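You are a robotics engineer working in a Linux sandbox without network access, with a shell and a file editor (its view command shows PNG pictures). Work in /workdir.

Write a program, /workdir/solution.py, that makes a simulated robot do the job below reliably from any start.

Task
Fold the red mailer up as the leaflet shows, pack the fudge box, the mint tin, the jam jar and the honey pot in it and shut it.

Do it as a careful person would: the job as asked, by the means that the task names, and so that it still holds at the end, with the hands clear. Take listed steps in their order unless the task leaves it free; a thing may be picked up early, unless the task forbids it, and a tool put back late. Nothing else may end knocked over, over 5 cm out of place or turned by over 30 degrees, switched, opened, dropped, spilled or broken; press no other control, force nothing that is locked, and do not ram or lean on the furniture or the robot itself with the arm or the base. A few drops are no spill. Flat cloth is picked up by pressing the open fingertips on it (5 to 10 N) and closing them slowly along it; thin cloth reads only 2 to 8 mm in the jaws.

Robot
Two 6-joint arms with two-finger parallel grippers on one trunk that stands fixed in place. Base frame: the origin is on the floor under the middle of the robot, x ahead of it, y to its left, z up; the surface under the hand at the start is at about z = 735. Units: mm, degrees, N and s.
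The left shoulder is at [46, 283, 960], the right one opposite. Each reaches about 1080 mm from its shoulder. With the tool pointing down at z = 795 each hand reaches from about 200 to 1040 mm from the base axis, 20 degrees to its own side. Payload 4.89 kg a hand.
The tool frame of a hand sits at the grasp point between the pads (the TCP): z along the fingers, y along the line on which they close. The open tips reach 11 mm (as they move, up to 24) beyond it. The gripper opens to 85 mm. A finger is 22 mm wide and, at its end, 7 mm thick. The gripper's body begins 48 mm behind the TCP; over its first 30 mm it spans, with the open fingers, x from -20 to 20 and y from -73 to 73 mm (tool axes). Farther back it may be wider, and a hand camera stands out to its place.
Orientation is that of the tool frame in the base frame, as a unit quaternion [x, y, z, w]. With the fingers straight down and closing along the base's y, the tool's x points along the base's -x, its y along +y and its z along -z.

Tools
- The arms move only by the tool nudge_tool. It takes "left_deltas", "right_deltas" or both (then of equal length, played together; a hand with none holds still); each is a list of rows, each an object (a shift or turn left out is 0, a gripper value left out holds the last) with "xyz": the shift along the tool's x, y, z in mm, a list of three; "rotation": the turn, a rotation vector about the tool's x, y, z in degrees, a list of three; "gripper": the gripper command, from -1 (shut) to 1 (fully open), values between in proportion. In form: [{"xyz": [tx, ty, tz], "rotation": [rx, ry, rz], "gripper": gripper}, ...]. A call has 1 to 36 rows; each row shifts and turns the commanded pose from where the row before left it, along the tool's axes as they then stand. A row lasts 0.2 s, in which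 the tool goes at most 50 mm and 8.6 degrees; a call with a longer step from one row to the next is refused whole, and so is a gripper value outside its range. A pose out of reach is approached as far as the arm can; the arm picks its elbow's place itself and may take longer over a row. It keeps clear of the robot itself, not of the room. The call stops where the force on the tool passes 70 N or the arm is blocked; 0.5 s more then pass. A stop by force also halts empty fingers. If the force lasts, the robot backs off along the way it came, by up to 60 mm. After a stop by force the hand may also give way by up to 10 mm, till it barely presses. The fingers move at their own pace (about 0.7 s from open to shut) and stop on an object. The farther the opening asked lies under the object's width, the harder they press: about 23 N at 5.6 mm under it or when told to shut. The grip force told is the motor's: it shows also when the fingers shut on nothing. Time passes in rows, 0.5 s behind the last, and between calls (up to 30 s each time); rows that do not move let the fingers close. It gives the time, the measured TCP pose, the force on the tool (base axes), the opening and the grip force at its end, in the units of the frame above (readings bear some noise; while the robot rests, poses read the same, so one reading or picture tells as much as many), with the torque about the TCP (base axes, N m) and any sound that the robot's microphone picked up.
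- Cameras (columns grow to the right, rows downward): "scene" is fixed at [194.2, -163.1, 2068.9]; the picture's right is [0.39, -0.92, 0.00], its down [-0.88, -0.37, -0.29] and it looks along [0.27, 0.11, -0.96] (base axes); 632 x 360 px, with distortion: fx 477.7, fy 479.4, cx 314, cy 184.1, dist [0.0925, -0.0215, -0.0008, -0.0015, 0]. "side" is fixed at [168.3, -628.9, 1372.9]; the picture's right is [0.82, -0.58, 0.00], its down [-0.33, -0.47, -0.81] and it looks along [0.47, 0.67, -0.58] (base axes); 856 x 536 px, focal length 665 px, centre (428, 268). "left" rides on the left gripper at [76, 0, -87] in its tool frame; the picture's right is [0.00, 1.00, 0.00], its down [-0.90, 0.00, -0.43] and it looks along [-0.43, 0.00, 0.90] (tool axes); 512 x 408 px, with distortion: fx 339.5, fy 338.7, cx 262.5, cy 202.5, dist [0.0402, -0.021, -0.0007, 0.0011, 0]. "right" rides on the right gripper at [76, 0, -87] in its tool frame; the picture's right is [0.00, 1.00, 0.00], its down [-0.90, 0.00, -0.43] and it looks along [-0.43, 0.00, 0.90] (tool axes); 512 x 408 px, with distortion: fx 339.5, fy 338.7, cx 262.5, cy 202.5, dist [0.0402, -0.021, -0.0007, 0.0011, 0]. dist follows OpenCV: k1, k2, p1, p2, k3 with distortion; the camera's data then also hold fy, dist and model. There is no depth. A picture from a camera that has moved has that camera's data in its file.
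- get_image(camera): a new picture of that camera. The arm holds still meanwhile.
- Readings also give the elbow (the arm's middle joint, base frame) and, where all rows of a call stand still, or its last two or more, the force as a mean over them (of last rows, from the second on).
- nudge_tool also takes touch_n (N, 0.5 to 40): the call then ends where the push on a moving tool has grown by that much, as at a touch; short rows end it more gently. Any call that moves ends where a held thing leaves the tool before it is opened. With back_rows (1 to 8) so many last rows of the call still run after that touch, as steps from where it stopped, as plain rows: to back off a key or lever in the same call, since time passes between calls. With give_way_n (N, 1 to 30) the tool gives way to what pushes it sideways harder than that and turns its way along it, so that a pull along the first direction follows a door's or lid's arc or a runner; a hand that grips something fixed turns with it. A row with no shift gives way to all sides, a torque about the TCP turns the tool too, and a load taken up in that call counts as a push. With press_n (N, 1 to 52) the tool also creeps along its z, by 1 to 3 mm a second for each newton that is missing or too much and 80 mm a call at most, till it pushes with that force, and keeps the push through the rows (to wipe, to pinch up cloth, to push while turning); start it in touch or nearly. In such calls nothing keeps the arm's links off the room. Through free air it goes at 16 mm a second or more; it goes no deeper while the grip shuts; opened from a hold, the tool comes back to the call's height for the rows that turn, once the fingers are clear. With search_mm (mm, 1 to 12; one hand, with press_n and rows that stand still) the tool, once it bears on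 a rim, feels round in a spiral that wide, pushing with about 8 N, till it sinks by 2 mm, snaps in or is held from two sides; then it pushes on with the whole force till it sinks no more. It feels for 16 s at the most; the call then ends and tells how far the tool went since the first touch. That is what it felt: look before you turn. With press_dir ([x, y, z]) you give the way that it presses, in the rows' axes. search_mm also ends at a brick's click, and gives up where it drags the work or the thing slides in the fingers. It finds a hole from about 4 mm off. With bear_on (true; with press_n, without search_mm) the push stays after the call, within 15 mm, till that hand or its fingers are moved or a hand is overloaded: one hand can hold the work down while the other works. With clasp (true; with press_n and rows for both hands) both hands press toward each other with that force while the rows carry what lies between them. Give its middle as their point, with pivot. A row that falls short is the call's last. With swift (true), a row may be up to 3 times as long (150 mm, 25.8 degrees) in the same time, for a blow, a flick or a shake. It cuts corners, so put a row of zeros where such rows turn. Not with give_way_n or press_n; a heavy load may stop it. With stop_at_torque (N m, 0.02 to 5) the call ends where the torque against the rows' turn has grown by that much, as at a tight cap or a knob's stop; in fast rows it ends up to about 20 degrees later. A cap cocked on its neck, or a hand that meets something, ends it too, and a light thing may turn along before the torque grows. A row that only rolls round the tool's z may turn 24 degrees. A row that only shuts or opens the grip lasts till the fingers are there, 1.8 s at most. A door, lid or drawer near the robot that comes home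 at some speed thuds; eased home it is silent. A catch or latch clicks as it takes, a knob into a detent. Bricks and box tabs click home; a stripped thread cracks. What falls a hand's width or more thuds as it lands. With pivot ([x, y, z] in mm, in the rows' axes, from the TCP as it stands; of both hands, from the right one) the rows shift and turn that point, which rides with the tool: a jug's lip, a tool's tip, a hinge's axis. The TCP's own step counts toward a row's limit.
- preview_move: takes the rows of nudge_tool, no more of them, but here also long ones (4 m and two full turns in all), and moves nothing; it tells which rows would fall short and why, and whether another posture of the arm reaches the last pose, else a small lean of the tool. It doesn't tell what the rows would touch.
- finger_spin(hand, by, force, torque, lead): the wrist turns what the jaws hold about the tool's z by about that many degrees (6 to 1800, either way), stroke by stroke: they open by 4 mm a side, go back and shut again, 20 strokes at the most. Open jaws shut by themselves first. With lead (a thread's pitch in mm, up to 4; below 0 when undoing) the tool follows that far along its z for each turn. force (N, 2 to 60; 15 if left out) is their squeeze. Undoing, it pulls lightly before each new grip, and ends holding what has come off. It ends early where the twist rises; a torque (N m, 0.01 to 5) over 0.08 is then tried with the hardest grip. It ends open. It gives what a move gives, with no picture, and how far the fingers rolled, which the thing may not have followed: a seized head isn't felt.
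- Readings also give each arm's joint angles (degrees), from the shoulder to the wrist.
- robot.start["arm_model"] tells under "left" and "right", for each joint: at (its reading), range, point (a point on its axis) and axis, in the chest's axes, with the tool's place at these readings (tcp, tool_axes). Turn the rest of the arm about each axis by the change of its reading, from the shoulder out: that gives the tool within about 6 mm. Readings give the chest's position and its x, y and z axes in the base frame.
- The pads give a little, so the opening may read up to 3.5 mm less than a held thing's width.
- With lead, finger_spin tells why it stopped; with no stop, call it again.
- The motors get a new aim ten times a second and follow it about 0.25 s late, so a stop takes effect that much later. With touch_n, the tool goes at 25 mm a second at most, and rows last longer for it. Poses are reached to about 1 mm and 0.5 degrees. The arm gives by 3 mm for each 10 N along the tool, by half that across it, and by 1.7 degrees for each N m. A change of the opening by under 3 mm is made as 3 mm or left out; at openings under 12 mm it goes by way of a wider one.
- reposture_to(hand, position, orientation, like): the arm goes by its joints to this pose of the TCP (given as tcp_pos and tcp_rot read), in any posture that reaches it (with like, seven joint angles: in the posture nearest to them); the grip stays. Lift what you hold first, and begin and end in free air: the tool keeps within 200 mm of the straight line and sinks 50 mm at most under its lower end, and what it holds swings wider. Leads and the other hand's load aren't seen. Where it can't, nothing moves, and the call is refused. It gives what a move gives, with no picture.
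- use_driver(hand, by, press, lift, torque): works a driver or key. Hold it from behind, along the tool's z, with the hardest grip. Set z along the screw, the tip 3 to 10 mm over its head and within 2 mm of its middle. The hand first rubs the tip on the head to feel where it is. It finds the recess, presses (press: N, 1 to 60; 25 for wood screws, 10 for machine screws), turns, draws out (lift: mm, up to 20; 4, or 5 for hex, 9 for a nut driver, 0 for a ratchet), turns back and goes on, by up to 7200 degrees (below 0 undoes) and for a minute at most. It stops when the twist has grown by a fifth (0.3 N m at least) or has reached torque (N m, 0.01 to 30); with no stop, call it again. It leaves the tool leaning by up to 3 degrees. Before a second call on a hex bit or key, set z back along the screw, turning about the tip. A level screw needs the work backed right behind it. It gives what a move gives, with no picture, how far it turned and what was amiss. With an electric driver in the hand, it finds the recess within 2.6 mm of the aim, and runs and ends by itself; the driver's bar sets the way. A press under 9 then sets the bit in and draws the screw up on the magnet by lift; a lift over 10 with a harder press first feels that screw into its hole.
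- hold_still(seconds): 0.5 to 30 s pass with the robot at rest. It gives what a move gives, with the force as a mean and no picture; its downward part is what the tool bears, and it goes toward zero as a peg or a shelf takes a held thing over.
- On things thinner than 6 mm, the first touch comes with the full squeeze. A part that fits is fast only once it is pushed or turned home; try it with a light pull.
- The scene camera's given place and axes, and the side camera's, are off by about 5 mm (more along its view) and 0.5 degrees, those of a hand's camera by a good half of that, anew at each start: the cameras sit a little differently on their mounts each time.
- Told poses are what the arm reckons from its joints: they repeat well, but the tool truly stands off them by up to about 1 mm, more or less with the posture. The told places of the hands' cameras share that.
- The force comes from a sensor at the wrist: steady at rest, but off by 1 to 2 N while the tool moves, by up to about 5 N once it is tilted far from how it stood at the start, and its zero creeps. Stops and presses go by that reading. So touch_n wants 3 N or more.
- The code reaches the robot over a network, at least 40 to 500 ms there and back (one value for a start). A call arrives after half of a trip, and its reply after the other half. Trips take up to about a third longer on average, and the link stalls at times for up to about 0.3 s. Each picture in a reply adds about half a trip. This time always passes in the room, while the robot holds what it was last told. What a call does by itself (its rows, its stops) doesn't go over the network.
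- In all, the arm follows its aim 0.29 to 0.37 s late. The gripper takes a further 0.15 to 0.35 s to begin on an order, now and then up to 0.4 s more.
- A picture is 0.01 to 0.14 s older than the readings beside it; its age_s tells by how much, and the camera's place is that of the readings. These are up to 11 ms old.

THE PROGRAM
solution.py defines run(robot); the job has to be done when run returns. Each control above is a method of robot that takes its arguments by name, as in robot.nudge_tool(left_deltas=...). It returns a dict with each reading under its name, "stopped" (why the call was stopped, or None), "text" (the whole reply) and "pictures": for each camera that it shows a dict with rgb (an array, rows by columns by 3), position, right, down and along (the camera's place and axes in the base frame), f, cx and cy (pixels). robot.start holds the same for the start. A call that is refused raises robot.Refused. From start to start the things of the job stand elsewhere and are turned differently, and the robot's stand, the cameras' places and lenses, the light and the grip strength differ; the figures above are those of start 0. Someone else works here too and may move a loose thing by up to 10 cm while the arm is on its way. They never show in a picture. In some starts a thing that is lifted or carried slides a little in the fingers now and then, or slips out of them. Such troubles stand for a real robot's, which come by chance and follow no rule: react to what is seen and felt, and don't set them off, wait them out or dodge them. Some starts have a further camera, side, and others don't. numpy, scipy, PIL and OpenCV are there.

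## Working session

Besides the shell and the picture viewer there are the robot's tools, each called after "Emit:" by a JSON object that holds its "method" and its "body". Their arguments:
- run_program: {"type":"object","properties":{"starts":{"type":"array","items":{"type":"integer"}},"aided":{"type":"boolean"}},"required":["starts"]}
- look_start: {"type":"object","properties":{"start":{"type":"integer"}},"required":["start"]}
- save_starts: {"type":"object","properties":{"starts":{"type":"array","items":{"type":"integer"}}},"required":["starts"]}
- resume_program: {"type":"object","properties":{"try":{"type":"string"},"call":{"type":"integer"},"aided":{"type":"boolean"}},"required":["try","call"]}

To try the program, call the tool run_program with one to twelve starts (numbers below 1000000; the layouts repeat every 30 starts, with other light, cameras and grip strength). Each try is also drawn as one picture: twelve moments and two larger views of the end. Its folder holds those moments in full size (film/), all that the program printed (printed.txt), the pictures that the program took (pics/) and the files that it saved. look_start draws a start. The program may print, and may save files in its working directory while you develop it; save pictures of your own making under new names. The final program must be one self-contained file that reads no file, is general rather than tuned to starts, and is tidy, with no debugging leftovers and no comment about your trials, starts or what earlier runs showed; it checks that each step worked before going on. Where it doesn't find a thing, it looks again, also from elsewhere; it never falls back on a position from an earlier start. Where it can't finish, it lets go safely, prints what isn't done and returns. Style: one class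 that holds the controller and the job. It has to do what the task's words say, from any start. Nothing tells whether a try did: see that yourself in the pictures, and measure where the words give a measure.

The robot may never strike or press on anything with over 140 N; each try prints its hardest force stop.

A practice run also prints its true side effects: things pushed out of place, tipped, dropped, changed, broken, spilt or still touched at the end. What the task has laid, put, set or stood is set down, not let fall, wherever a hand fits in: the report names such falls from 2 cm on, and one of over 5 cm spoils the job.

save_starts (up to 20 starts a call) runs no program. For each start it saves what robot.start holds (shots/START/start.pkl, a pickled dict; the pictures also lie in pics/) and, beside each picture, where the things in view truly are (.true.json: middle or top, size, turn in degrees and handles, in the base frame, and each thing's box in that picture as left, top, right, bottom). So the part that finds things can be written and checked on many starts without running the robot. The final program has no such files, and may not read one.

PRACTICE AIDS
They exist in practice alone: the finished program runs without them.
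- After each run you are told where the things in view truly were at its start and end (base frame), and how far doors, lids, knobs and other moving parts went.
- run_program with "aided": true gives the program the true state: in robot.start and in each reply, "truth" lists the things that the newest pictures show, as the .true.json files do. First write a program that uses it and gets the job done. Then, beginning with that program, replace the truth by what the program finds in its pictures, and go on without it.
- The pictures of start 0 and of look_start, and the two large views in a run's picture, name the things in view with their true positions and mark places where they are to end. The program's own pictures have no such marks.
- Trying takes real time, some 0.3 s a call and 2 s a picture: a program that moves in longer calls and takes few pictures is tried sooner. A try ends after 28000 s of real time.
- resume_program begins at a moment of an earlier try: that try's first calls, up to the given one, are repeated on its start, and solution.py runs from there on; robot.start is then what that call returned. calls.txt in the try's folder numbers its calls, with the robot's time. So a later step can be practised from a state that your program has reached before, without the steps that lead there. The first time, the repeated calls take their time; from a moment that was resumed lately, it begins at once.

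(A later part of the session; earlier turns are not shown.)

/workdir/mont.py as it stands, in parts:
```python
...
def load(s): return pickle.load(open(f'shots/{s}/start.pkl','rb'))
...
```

View /workdir/m0.png

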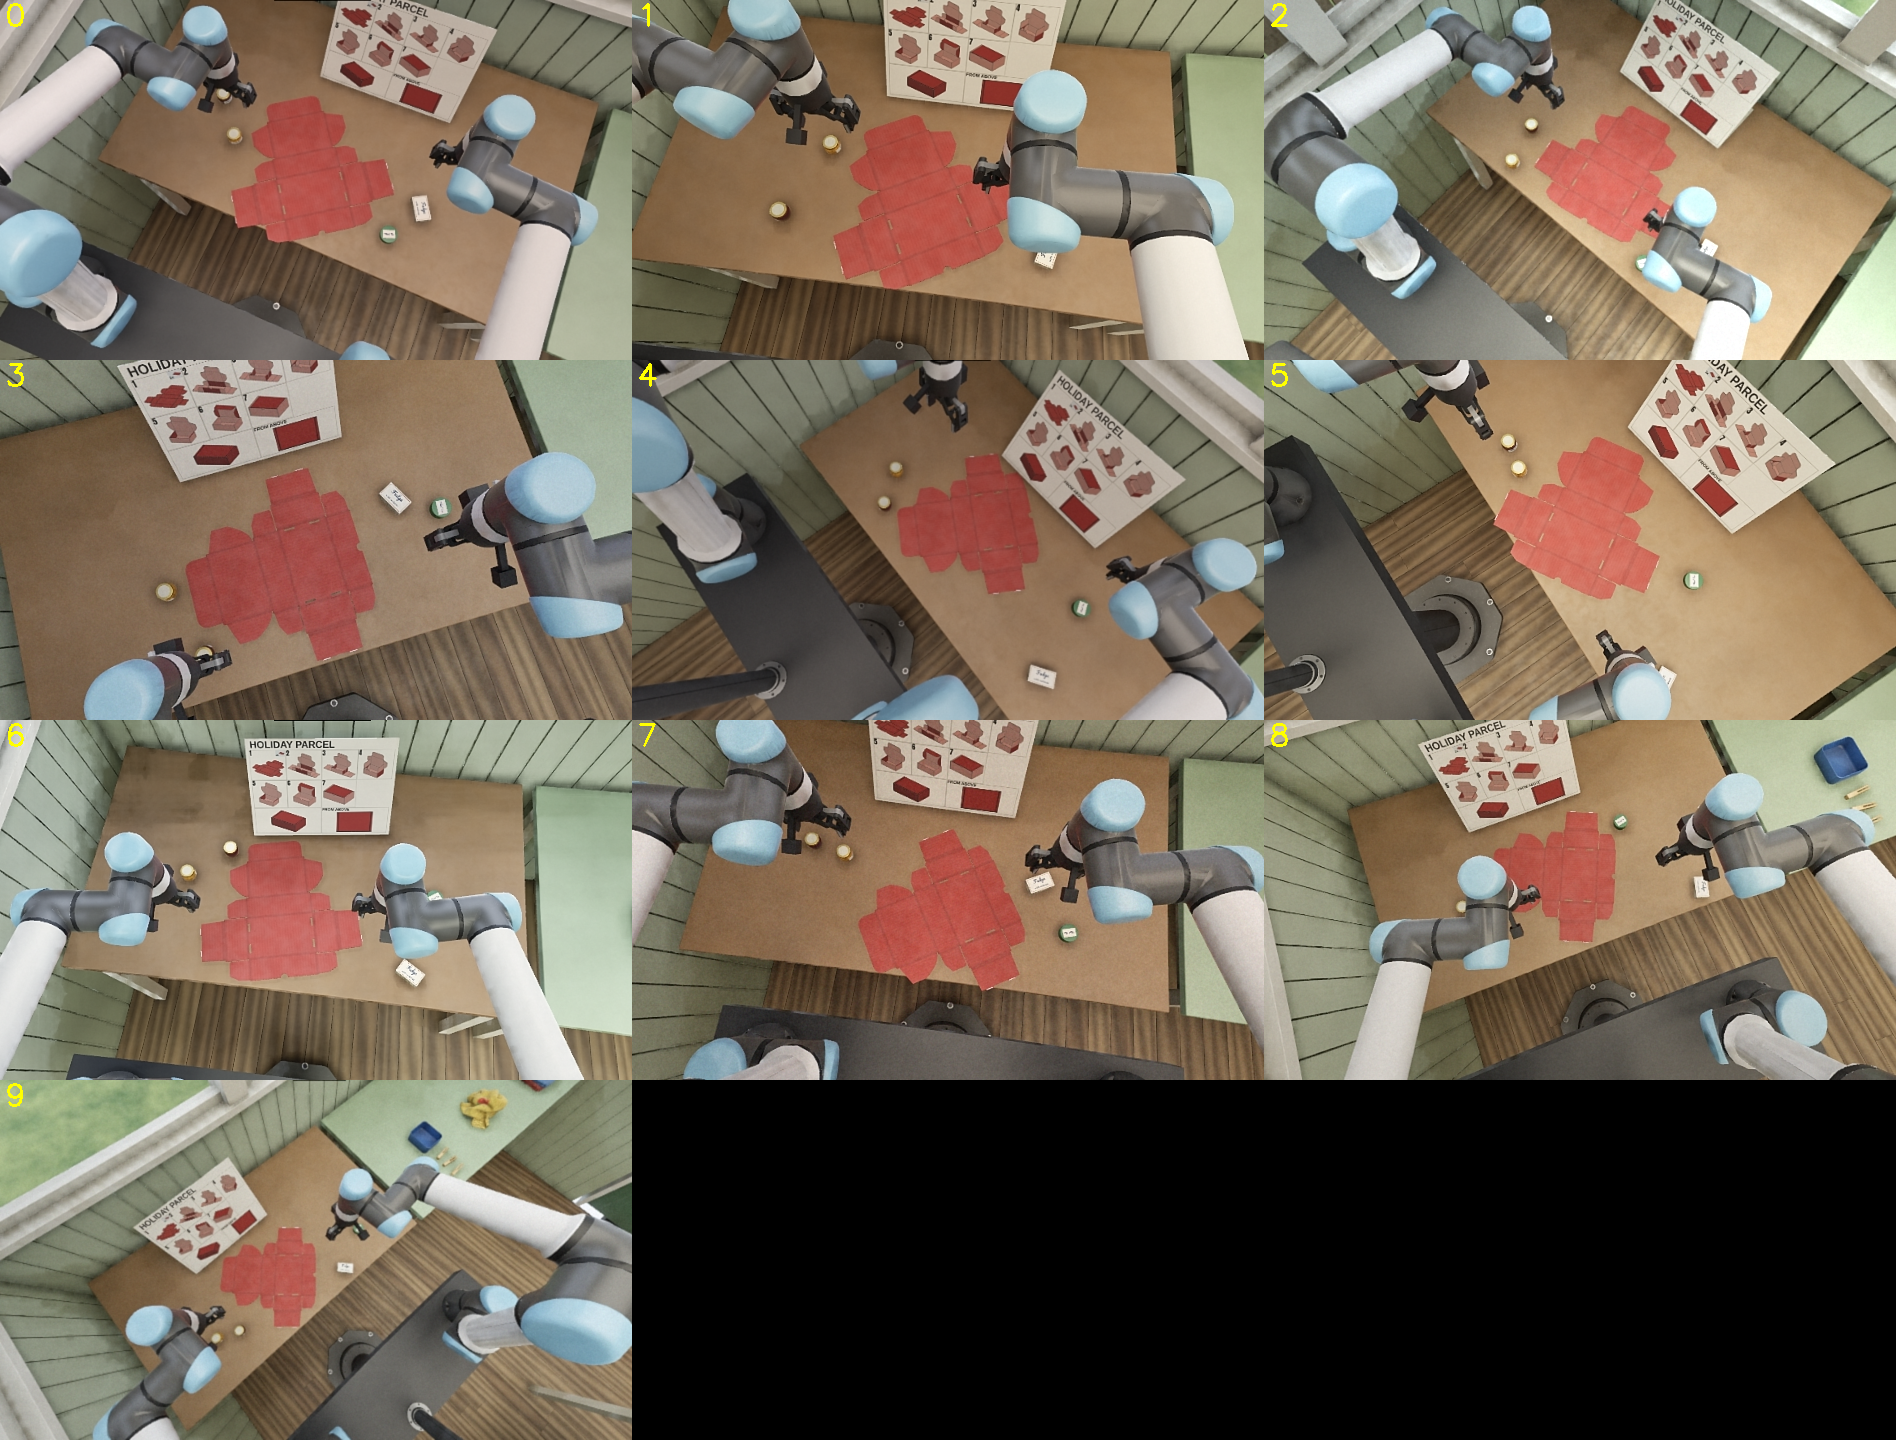

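View /workdir/m1.png

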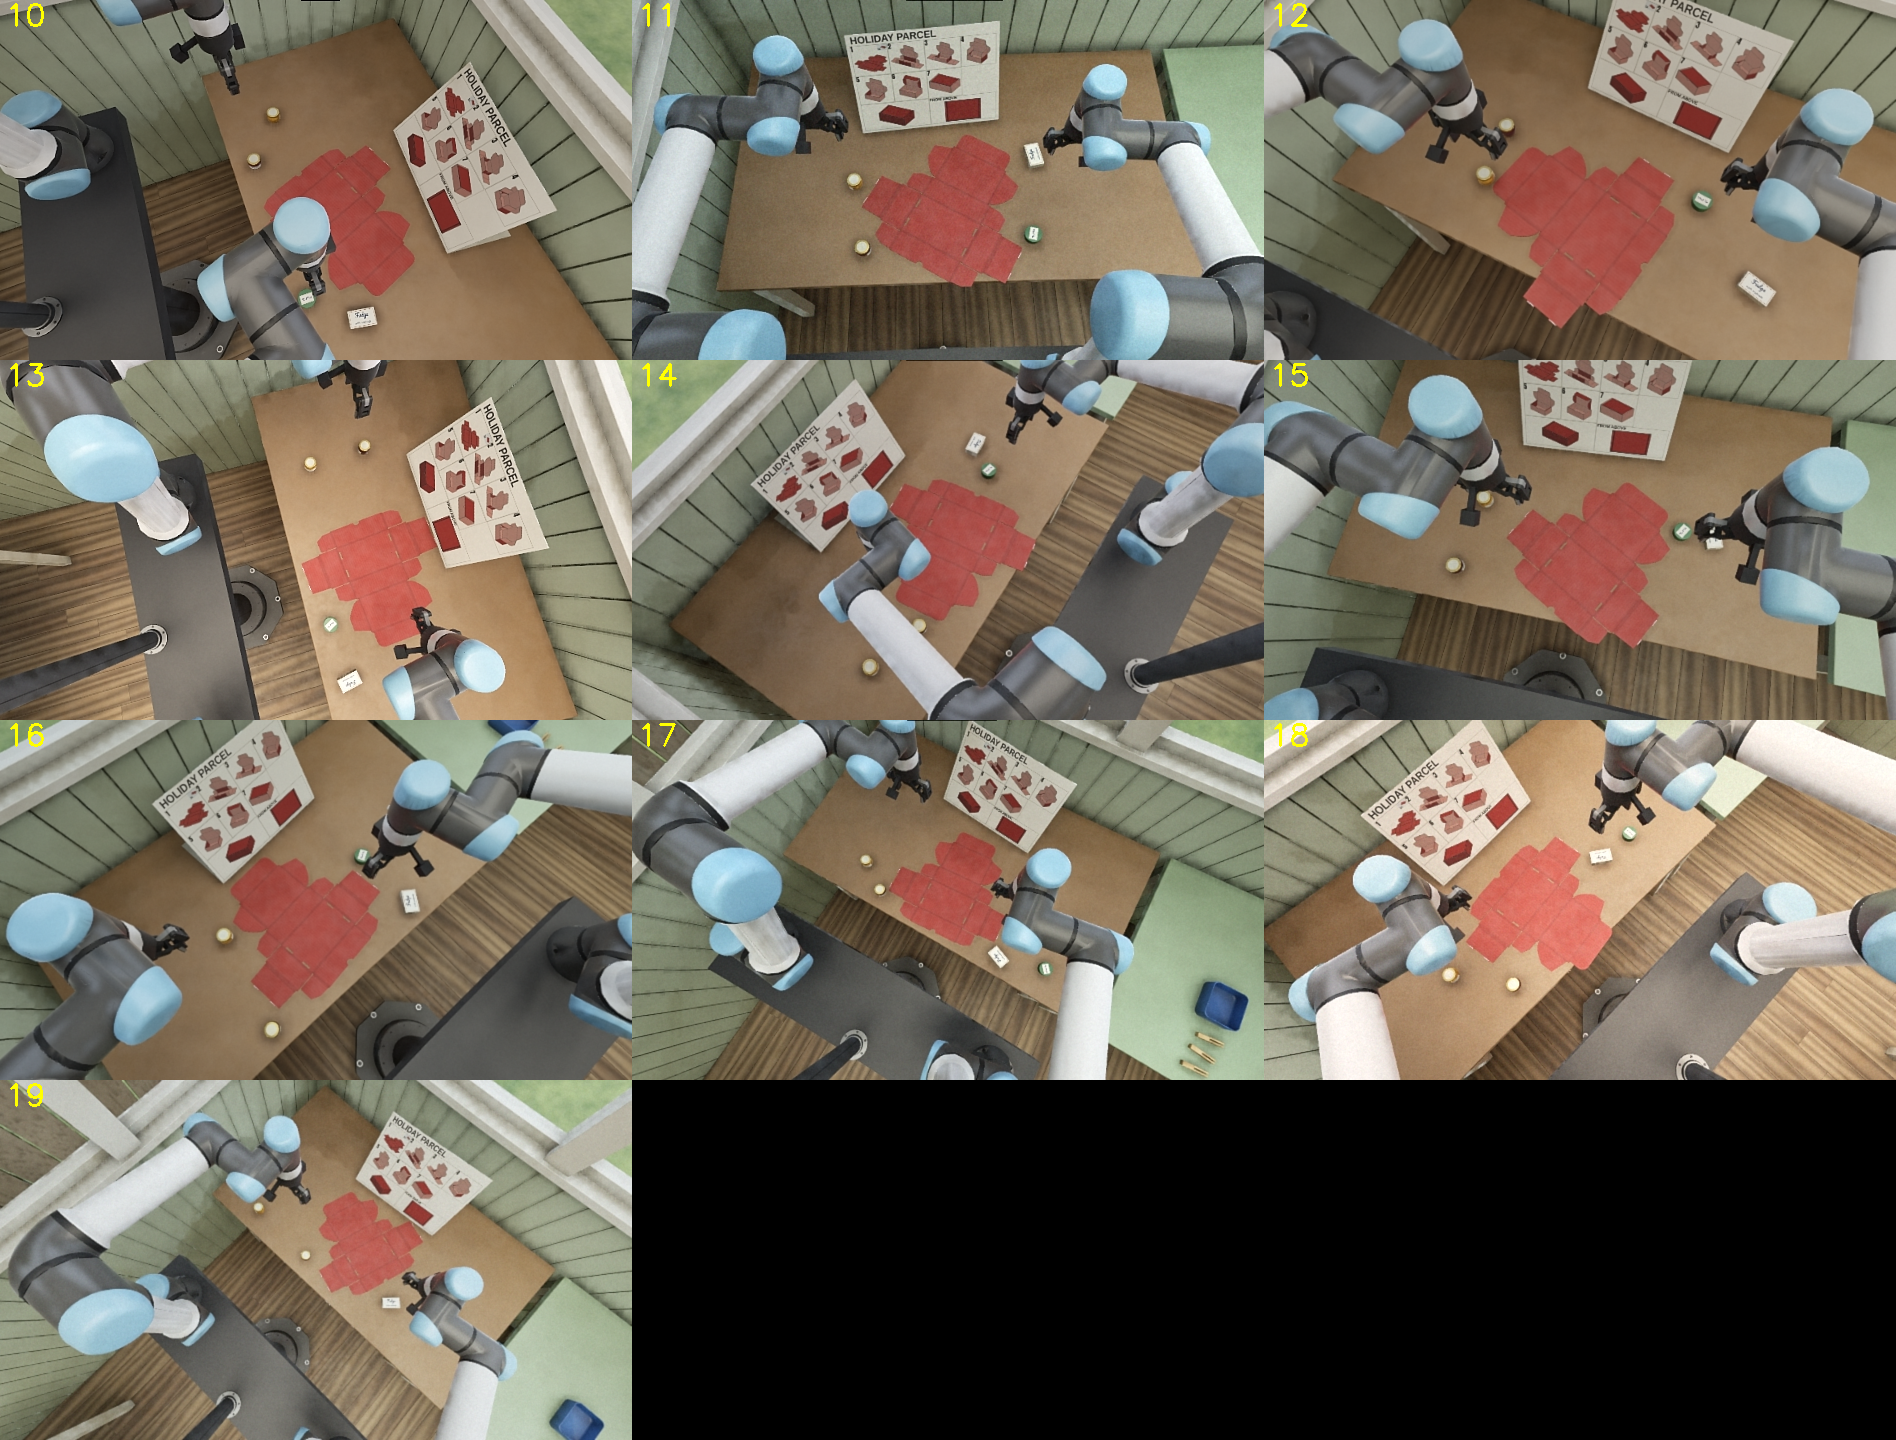

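View /workdir/m2.png

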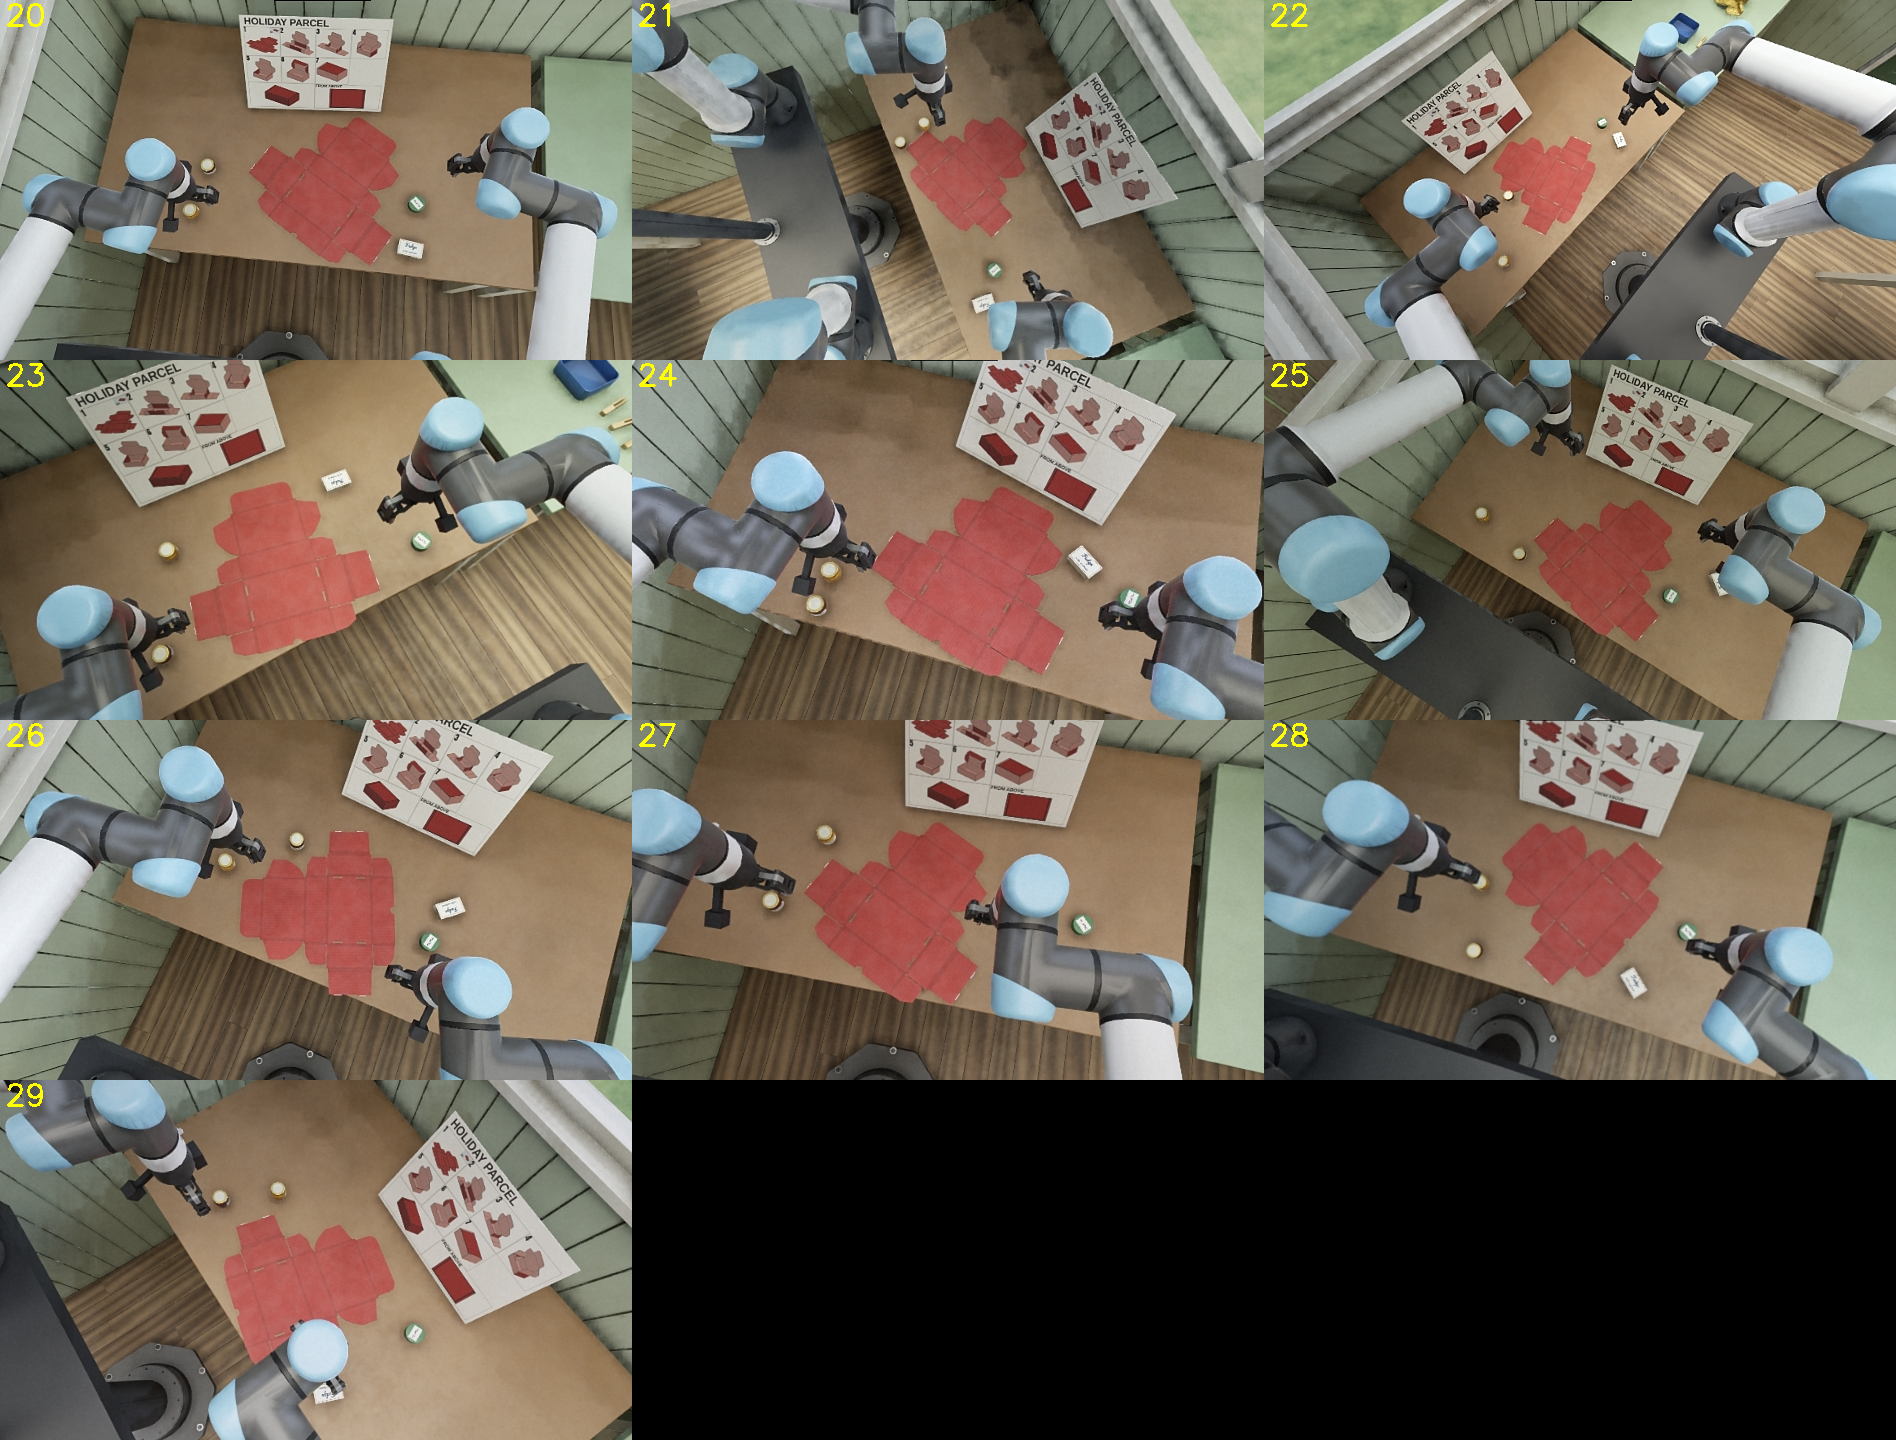

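```bash
cd /workdir; python3 - <<'E'
import json,glob,numpy as np
for s in (0,3,25):
    th={}
    for f in glob.glob(f'shots/{s}/pics/*.true.json'):
        for t in json.load(open(f))['things']: th[t['name']]=t
    m=th['red mailer']; a=np.radians(m['yaw']); R=np.array([[np.cos(a),-np.sin(a),0],[np.sin(a),np.cos(a),0],[0,0,1]]); c=np.array(m['centre'])
    print(s)
    for n,t in th.items():
        if 'pivot' in t:
            print('  ',n.ljust(32),'c',np.round((t['centre']-c)@R,1),'piv',np.round((t['pivot']-c)@R,1),'ax',np.round(t['axis']@R,1),'h',[np.round((h-c)@R,1) for h in t.get('handles',[])],t['shut_open'],t['now'])
        elif 'leaf' in n: print(t)
E
mkdir -p dev; cat > solution.py <<'E'
import numpy as np, cv2
from scipy.spatial.transform import Rotation as Rot, Slerp
def pose(r,h): return np.array(r[h+'_tcp_pos'],float), Rot.from_quat(r[h+'_tcp_rot']).as_matrix()
class C:
    def __init__(s,robot): s.robot=robot; s.r=robot.start
    def goto(s,h,p,R,g=None):
        for it in range(6):
            p0,R0=pose(s.r,h)
            rv=Rot.from_matrix(R0.T@R).as_rotvec()
            d=np.linalg.norm(p-p0); a=np.degrees(np.linalg.norm(rv))
            if d<1.0 and a<0.5: break
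            n=int(max(1,np.ceil(d/40),np.ceil(a/8)))
            rows=[];Rc=R0
            for i in range(min(n,36)):
                row=dict(xyz=list(Rc.T@(p-p0)/n),rotation=list(np.degrees(rv)/n))
                if g is not None: row['gripper']=g
                rows.append(row); Rc=Rc@Rot.from_rotvec(rv/n).as_matrix()
            s.r=s.robot.nudge_tool(**{h+'_deltas':rows})
            print(h,'err',np.round(pose(s.r,h)[0]-p,1),s.r['stopped'],s.r['t'],list(s.r.get('pictures',{})))
    def look(s,h,target,along,dist,downhint):
        along=np.array(along,float);along/=np.linalg.norm(along)
        dn=np.array(downhint,float);dn-=along*(dn@along);dn/=np.linalg.norm(dn)
        rt=np.cross(dn,along)
        Cw=np.column_stack([rt,dn,along]); Ct=np.column_stack([[0,1,0],[-.9028,0,-.4301],[-.4301,0,.9028]])
        R=Cw@Ct.T; R=Rot.from_matrix(R).as_matrix()
        p=np.array(target)-along*dist-R@np.array([76,0,-87.])
        s.goto(h,p,R)
        return s.robot.get_image(camera=h)
def run(robot):
    c=C(robot)
    print(robot.start.get('truth'))
    r=c.look('left',[892,-45,868],[0.75,0,-0.66],420,[1,0,0])
    print(r['text']); print(r.keys())
    for y in (60,-150):
        for z,x in ((920,900),(810,840)):
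            c.look('left',[x,y,z],[0.75,0,-0.66],240,[1,0,0])
    c.look('left',[480,-87,736],[0,0,-1],520,[1,0,0])
    for x in (400,520,620):
        for y in (30,-110,-240):
            c.look('left',[x,y,736],[0,0,-1],250,[1,0,0])
E
```

```text
0
   red mailer left lid wing         c [-111.5  184.3    0. ] piv [-88.  181.2   0. ] ax [-0.  1.  0.] h [array([-134.5,  196.7,    0. ])] [90.0, 0.0] 0.0
   red mailer left back ear         c [-122.8   89.6    0. ] piv [-95.3  92.3   0. ] ax [-0.  1.  0.] h [array([-145.1,   85.7,    0. ])] [90.0, 0.0] 0.0
   red mailer lid                   c [ -1.6 184.2   0. ] piv [ -1. 124.   0.] ax [1. 0. 0.] h [] [90.0, 0.0] -0.0
   red mailer tuck flap             c [ -1.8 271.1   0. ] piv [ -1.9 243.1   0. ] ax [1. 0. 0.] h [array([ -1.9, 291.9,   0. ])] [90.0, 0.0] -0.0
   red mailer back wall             c [-0.6 93.2  0. ] piv [ 0. 61.  0.] ax [1. 0. 0.] h [] [90.0, 0.0] -0.0
   red mailer left wall top         c [-164.8   -1.8    0. ] piv [-161.2   -1.9    0. ] ax [-0.  1.  0.] h [] [90.0, 0.0] 0.0
   red mailer left inner wall       c [-199.2   -2.1    0. ] piv [-167.6   -2.3    0. ] ax [-0.  1.  0.] h [array([-222.3,   -1.9,    0. ])] [90.0, 0.0] 0.0
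   red mailer left outer wall       c [-129.6   -2.     0. ] piv [-98.2  -0.8   0. ] ax [-0.  1.  0.] h [] [90.0, 0.0] 0.0
   red mailer right inner wall      c [199.5   0.7   0. ] piv [167.9   0.9   0. ] ax [ 0. -1.  0.] h [array([223.1,   1.3,   0. ])] [90.0, 0.0] 0.0
   red mailer right wall top        c [165.1   0.4   0. ] piv [161.5   0.5   0. ] ax [ 0. -1.  0.] h [] [90.0, 0.0] 0.0
3
   red mailer left lid wing         c [-110.  186.    0.] piv [-87. 183.   0.] ax [0. 1. 0.] h [array([-133.,  199.,    0.])] [90.0, 0.0] 0.0
   red mailer tuck flap             c [  0. 272.   0.] piv [  0. 244.   0.] ax [1. 0. 0.] h [array([  0., 293.,   0.])] [90.0, 0.0] -0.0
   red mailer lid                   c [  0. 185.   0.] piv [  0. 125.   0.] ax [1. 0. 0.] h [] [90.0, 0.0] -0.0
   red mailer left back ear         c [-122.   92.    0.] piv [-95.  94.   0.] ax [0. 1. 0.] h [array([-144.,   88.,    0.])] [90.0, 0.0] 0.0
   red mailer back wall             c [ 0. 93.  0.] piv [ 0. 62.  0.] ax [1. 0. 0.] h [] [90.0, 0.0] -0.0
   red mailer left front ear        c [-122.  -91.    0.] piv [-95. -93.   0.] ax [0. 1. 0.] h [array([-144.,  -87.,    0.])] [90.0, 0.0] -0.0
   red mailer front wall            c [  0. -92.   0.] piv [  0. -61.   0.] ax [-1.  0.  0.] h [] [90.0, 0.0] 0.0
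   red mailer left wall top         c [-165.    0.    0.] piv [-161.    0.    0.] ax [0. 1. 0.] h [] [90.0, 0.0] 0.0
   red mailer left outer wall       c [-130.    0.    0.] piv [-98.   0.   0.] ax [0. 1. 0.] h [] [90.0, 0.0] 0.0
   red mailer left inner wall       c [-199.    1.    0.] piv [-168.    0.    0.] ax [0. 1. 0.] h [array([-222.,    1.,    0.])] [90.0, 0.0] 0.0
25
   red mailer right lid wing        c [109.3 186.    0. ] piv [ 86.2 183.3   0. ] ax [ 0. -1.  0.] h [array([131.8, 198.8,   0. ])] [90.0, 0.0] 0.0
   red mailer left inner wall       c [-199.8   -0.4    0. ] piv [-168.8   -0.9    0. ] ax [-0.  1.  0.] h [array([-222.4,   -0.8,    0. ])] [90.0, 0.0] 0.0
   red mailer left back ear         c [-122.7   91.     0. ] piv [-95.5  93.7   0. ] ax [-0.  1.  0.] h [array([-145.5,   87.4,    0. ])] [90.0, 0.0] 0.0
   red mailer left lid wing         c [-111.   184.6    0. ] piv [-87.7 182.2   0. ] ax [-0.  1.  0.] h [array([-133.8,  197.5,    0. ])] [90.0, 0.0] 0.0
   red mailer right back ear        c [121.3  92.1   0. ] piv [94.2 93.6  0. ] ax [ 0. -1.  0.] h [array([143.9,  88.4,   0. ])] [90.0, 0.0] 0.0
   red mailer left wall top         c [-165.7   -1.1    0. ] piv [-1.618e+02 -1.000e-01  0.000e+00] ax [-0.  1.  0.] h [] [90.0, 0.0] 0.0
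   red mailer tuck flap             c [ -0.8 271.9   0. ] piv [ -1.1 244.    0. ] ax [1. 0. 0.] h [array([ -0.8, 292.5,   0. ])] [90.0, 0.0] -0.0
   red mailer lid                   c [ -0.6 184.3   0. ] piv [ -1.1 124.4   0. ] ax [1. 0. 0.] h [] [90.0, 0.0] -0.0
   red mailer left outer wall       c [-130.7   -0.6    0. ] piv [-99.    0.1   0. ] ax [-0.  1.  0.] h [] [90.0, 0.0] 0.0
{'name': 'leaflet', 'centre': [892.0, -45.0, 868.0], 'size': [420.0, 193.0, 265.0], 'yaw': -85.0, 'tilt': 0, 'foot_top_z': [735.0, 1000.0], 'box': [0, 231, 257, 412]}
```

Emit:
{"method": "run_program", "body": {"starts": [25], "aided": true}}

```text
start 25: the program ran to its end; ended at 62 s after 50 calls; force stops 0; side effects: none; picture: runs/003_start25/film.png
truly, at the start (base frame, mm): red mailer middle [426.0, -87.0, 736.0], turned -104.0 degrees; fudge box middle [613.0, -439.0, 746.0], turned 48.0 degrees; red mailer inside top [430.0, -87.0, 738.0], turned -104.0 degrees; mint tin middle [496.0, -323.0, 747.0], turned 178.0 degrees; jam jar middle [363.0, 159.0, 753.0], turned 170.0 degrees; honey pot middle [412.0, 335.0, 753.0], turned -172.0 degrees; red mailer right lid wing middle [580.0, -238.0, 736.0], turned to 0.0 degrees (shut 90.0, open 0.0); red mailer left inner wall middle [474.0, 107.0, 736.0], turned to 0.0 degrees (shut 90.0, open 0.0); red mailer left back ear middle [544.0, 10.0, 736.0], turned to 0.0 degrees (shut 90.0, open 0.0); red mailer left lid wing middle [632.0, -24.0, 736.0], turned to 0.0 degrees (shut 90.0, open 0.0); red mailer right back ear middle [486.0, -227.0, 736.0], turned to 0.0 degrees (shut 90.0, open 0.0); red mailer left wall top middle [465.0, 74.0, 736.0], turned to 0.0 degrees (shut 90.0, open 0.0); red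 mailer tuck flap middle [690.0, -152.0, 736.0], turned to -0.0 degrees (shut 90.0, open 0.0); red mailer lid middle [605.0, -131.0, 736.0], turned to -0.0 degrees (shut 90.0, open 0.0); red mailer left outer wall middle [457.0, 40.0, 736.0], turned to 0.0 degrees (shut 90.0, open 0.0); leaflet middle [892.0, -45.0, 868.0], turned -85.0 degrees
truly, at the end (base frame, mm): red mailer middle [426.0, -87.0, 736.0], turned -104.0 degrees; fudge box middle [613.0, -439.0, 746.0], turned 48.0 degrees; red mailer inside top [430.0, -87.0, 738.0], turned -104.0 degrees; mint tin middle [496.0, -323.0, 747.0], turned 178.0 degrees; jam jar middle [363.0, 159.0, 753.0], turned 170.0 degrees; honey pot middle [412.0, 335.0, 753.0], turned -172.0 degrees; red mailer tuck flap middle [690.0, -152.0, 736.0], turned to -0.0 degrees (shut 90.0, open 0.0); red mailer lid middle [605.0, -131.0, 736.0], turned to -0.0 degrees (shut 90.0, open 0.0); red mailer right lid wing middle [580.0, -238.0, 736.0], turned to 0.0 degrees (shut 90.0, open 0.0); red mailer back wall middle [516.0, -109.0, 736.0], turned to -0.0 degrees (shut 90.0, open 0.0); red mailer left lid wing middle [632.0, -24.0, 736.0], turned to 0.0 degrees (shut 90.0, open 0.0); red mailer right back ear middle [486.0, -227.0, 736.0], turned to 0.0 degrees (shut 90.0, open 0.0); red mailer left back ear middle [544.0, 10.0, 736.0], turned to 0.0 degrees (shut 90.0, open 0.0); leaflet middle [892.0, -45.0, 868.0], turned -85.0 degrees; red mailer right outer wall middle [395.0, -213.0, 736.0], turned to 0.0 degrees (shut 90.0, open 0.0); red mailer right wall top middle [386.0, -247.0, 736.0], turned to 0.0 degrees (shut 90.0, open 0.0)
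truly, parts that move: red mailer right lid wing turns from 90 (shut) to 0 (open) degrees: 0 at the start, 0 to 0 on the way, 0 at the end; red mailer left inner wall turns from 90 (shut) to 0 (open) degrees: 0 at the start, 0 to 0 on the way, 0 at the end; red mailer left back ear turns from 90 (shut) to 0 (open) degrees: 0 at the start, 0 to 0 on the way, 0 at the end; red mailer left lid wing turns from 90 (shut) to 0 (open) degrees: 0 at the start, 0 to 0 on the way, 0 at the end; red mailer right back ear turns from 90 (shut) to 0 (open) degrees: 0 at the start, 0 to 0 on the way, 0 at the end; red mailer left wall top turns from 90 (shut) to 0 (open) degrees: 0 at the start, 0 to 0 on the way, 0 at the end; red mailer tuck flap turns from 90 (shut) to 0 (open) degrees: -0 at the start, -0 to -0 on the way, -0 at the end; red mailer lid turns from 90 (shut) to 0 (open) degrees: -0 at the start, -0 to -0 on the way, -0 at the end
86.0, -227.0, 736.0], 'handles': [[477.0, -248.0, 736.0]], 'moves': 'turns', 'axis': [-0.97, 0.24, 0.0], 'pivot': [494.0, -201.0, 736.0], 'now': 0.0, 'shut_open': [90.0, 0.0]}, {'name': 'red mailer left wall top', 'centre': [465.0, 74.0, 736.0], 'moves': 'turns', 'axis': [0.97, -0.24, 0.0], 'pivot': [465.0, 70.0, 736.0], 'now': 0.0, 'shut_open': [90.0, 0.0]}, {'name': 'red mailer tuck flap', 'centre': [690.0, -152.0, 736.0], 'handles': [[710.0, -157.0, 736.0]], 'moves': 'turns', 'axis': [-0.24, -0.97, 0.0], 'pivot': [663.0, -145.0, 736.0], 'now': -0.0, 'shut_open': [90.0, 0.0]}, {'name': 'red mailer lid', 'centre': [605.0, -131.0, 736.0], 'moves': 'turns', 'axis': [-0.24, -0.97, 0.0], 'pivot': [547.0, -116.0, 736.0], 'now': -0.0, 'shut_open': [90.0, 0.0]}, {'name': 'red mailer left outer wall', 'centre': [457.0, 40.0, 736.0], 'moves': 'turns',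 'axis': [0.97, -0.24, 0.0], 'pivot': [450.0, 9.0, 736.0], 'now': 0.0, 'shut_open': [90.0, 0.0]}, {'name': 'leaflet', 'centre': [892.0, -45.0, 868.0], 'size': [420.0, 193.0, 265.0], 'yaw': -85.0, 'tilt': 0, 'foot_top_z': [735.0, 1000.0]}]
left err [-0.3 -1.  -0.4] None 2.2 []
left err [0.2 0.7 0.3] None 3.3 []
taken
dict_keys(['stopped', 'text', 'taken', 'truth', 'pictures'])
left err [0.1 0.8 0.8] None 5.6 []
left err [-0.5 -0.8 -0.1] None 6.7 []
left err [-0.1  0.5  0. ] None 8.8 []
left err [-0.  -0.3  0.3] None 12.4 []
left err [ 0.8  0.  -1.2] None 15.4 []
left err [-0.8  0.4  0. ] None 16.5 []
left err [1.2 0.3 0.3] None 19.6 []
left err [-0.7  0.5 -0.4] None 20.8 []
left err [-0.3 -0.3  0.4] None 21.8 []
left err [0.1 0.4 0.5] None 24.9 []
left err [-0.9 -0.5 -0.7] None 27.0 []
left err [0.  0.1 0.1] None 28.1 []
left err [-0.2  0.6  0. ] None 30.2 []
left err [ 0.5 -0.2 -0.1] None 31.2 []
left err [-0.5  1.   0.6] None 34.1 []
left err [-0.3 -0.1 -0.8] None 35.3 []
left err [-0.1 -1.2 -0.3] None 37.6 []
left err [0.5 0.7 0. ] None 38.7 []
left err [ 0.  26.8 -0.3] None 40.8 []
left err [ 0.2 27.  -0.1] None 41.9 []
left err [ 0.2 27.  -0.1] None 43.0 []
left err [ 0.2 27.  -0.1] None 44.1 []
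left err [ 0.1 27.  -0.1] None 45.1 []
left err [ 0.2 27.  -0.1] None 46.2 []
left err [-0.8  0.3  1.4] None 48.9 []
left err [-0.3 -0.3  0.4] None 50.0 []
left err [0.2 0.2 0.7] None 52.9 []
left err [-0.8 82.6  0.4] None 54.8 []
left err [-1.6 79.8  0.5] None 56.1 []
left err [-2.6 77.  -0.9] None 58.1 []
left err [-3.6 74.5 -1.7] None 59.2 []
left err [-4.5 72.3 -2. ] None 60.2 []
left err [-5.3 70.1 -1.7] None 61.3 []
```

```bash
cd /workdir; ls runs/003_start25 runs/003_start25/pics; head -c 1500 runs/003_start25/calls.txt; python3 - <<'E'
import cv2,glob,numpy as np
fs=sorted(glob.glob('runs/003_start25/pics/*left.png'))
print(fs)
ims=[cv2.imread(f) for f in fs]
cv2.imwrite('v1.png',np.vstack([np.hstack([cv2.resize(i,None,fx=1.8,fy=1.8,interpolation=cv2.INTER_CUBIC) for i in ims[k:k+2]])[::-1,::-1] for k in (2,4)]))
cv2.imwrite('v0.png',cv2.resize(ims[1],None,fx=3,fy=3,interpolation=cv2.INTER_CUBIC)[::-1,::-1])
E
```

```text
runs/003_start25:
calls.txt
film
film.png
pics
printed.txt
solution.py

runs/003_start25/pics:
000_left.json
000_left.png
000_right.json
000_right.png
000_scene.json
000_scene.png
000_side.json
000_side.png
003_left.json
003_left.png
007_left.json
007_left.png
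009_left.json
009_left.png
012_left.json
012_left.png
015_left.json
015_left.png
020_left.json
020_left.png
023_left.json
023_left.png
026_left.json
026_left.png
030_left.json
030_left.png
034_left.json
034_left.png
037_left.json
037_left.png
046_left.json
046_left.png
049_left.json
049_left.png
052_left.json
052_left.png
060_left.json
060_left.png
1 2.2 s nudge_tool
2 3.3 s nudge_tool
3 3.6 s get_image
4 5.6 s nudge_tool
5 6.7 s nudge_tool
6 7.0 s get_image
7 8.8 s nudge_tool
8 9.1 s get_image
9 12.4 s nudge_tool
10 12.7 s get_image
11 15.4 s nudge_tool
12 16.5 s nudge_tool
13 16.8 s get_image
14 19.6 s nudge_tool
15 20.8 s nudge_tool
16 21.8 s nudge_tool
17 22.1 s get_image
18 24.9 s nudge_tool
19 25.2 s get_image
20 27.0 s nudge_tool
21 28.1 s nudge_tool
22 28.3 s get_image
23 30.2 s nudge_tool
24 31.2 s nudge_tool
25 31.5 s get_image
26 34.1 s nudge_tool
27 35.3 s nudge_tool
28 35.6 s get_image
29 37.6 s nudge_tool
30 38.7 s nudge_tool
31 39.0 s get_image
32 40.8 s nudge_tool
33 41.9 s nudge_tool
34 43.0 s nudge_tool
35 44.1 s nudge_tool
36 45.1 s nudge_tool
37 46.2 s nudge_tool
38 46.5 s get_image
39 48.9 s nudge_tool
40 50.0 s nudge_tool
41 50.2 s get_image
42 52.9 s nudge_tool
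43 53.2 s get_image
44 54.8 s nudge_tool
45 56.1 s nudge_tool
46 58.1 s nudge_tool
47 59.2 s nudge_tool
48 60.2 s nudge_tool
49 61.3 s nudge_tool
50 61.6 s get_image
['runs/003_start25/pics/000_left.png', 'runs/003_start25/pics/003_left.png', 'runs/003_start25/pics/007_left.png', 'runs/003_start25/pics/009_left.png', 'runs/003_start25/pics/012_left.png', 'runs/003_start25/pics/015_left.png', 'runs/003_start25/pics/020_left.png', 'runs/003_start25/pics/023_left.png', 'runs/003_start25/pics/026_left.png', 'runs/003_start25/pics/030_left.png', 'runs/003_start25/pics/034_left.png', 'runs/003_start25/pics/037_left.png', 'runs/003_start25/pics/046_left.png', 'runs/003_start25/pics/049_left.png', 'runs/003_start25/pics/052_left.png', 'runs/003_start25/pics/060_left.png']
```

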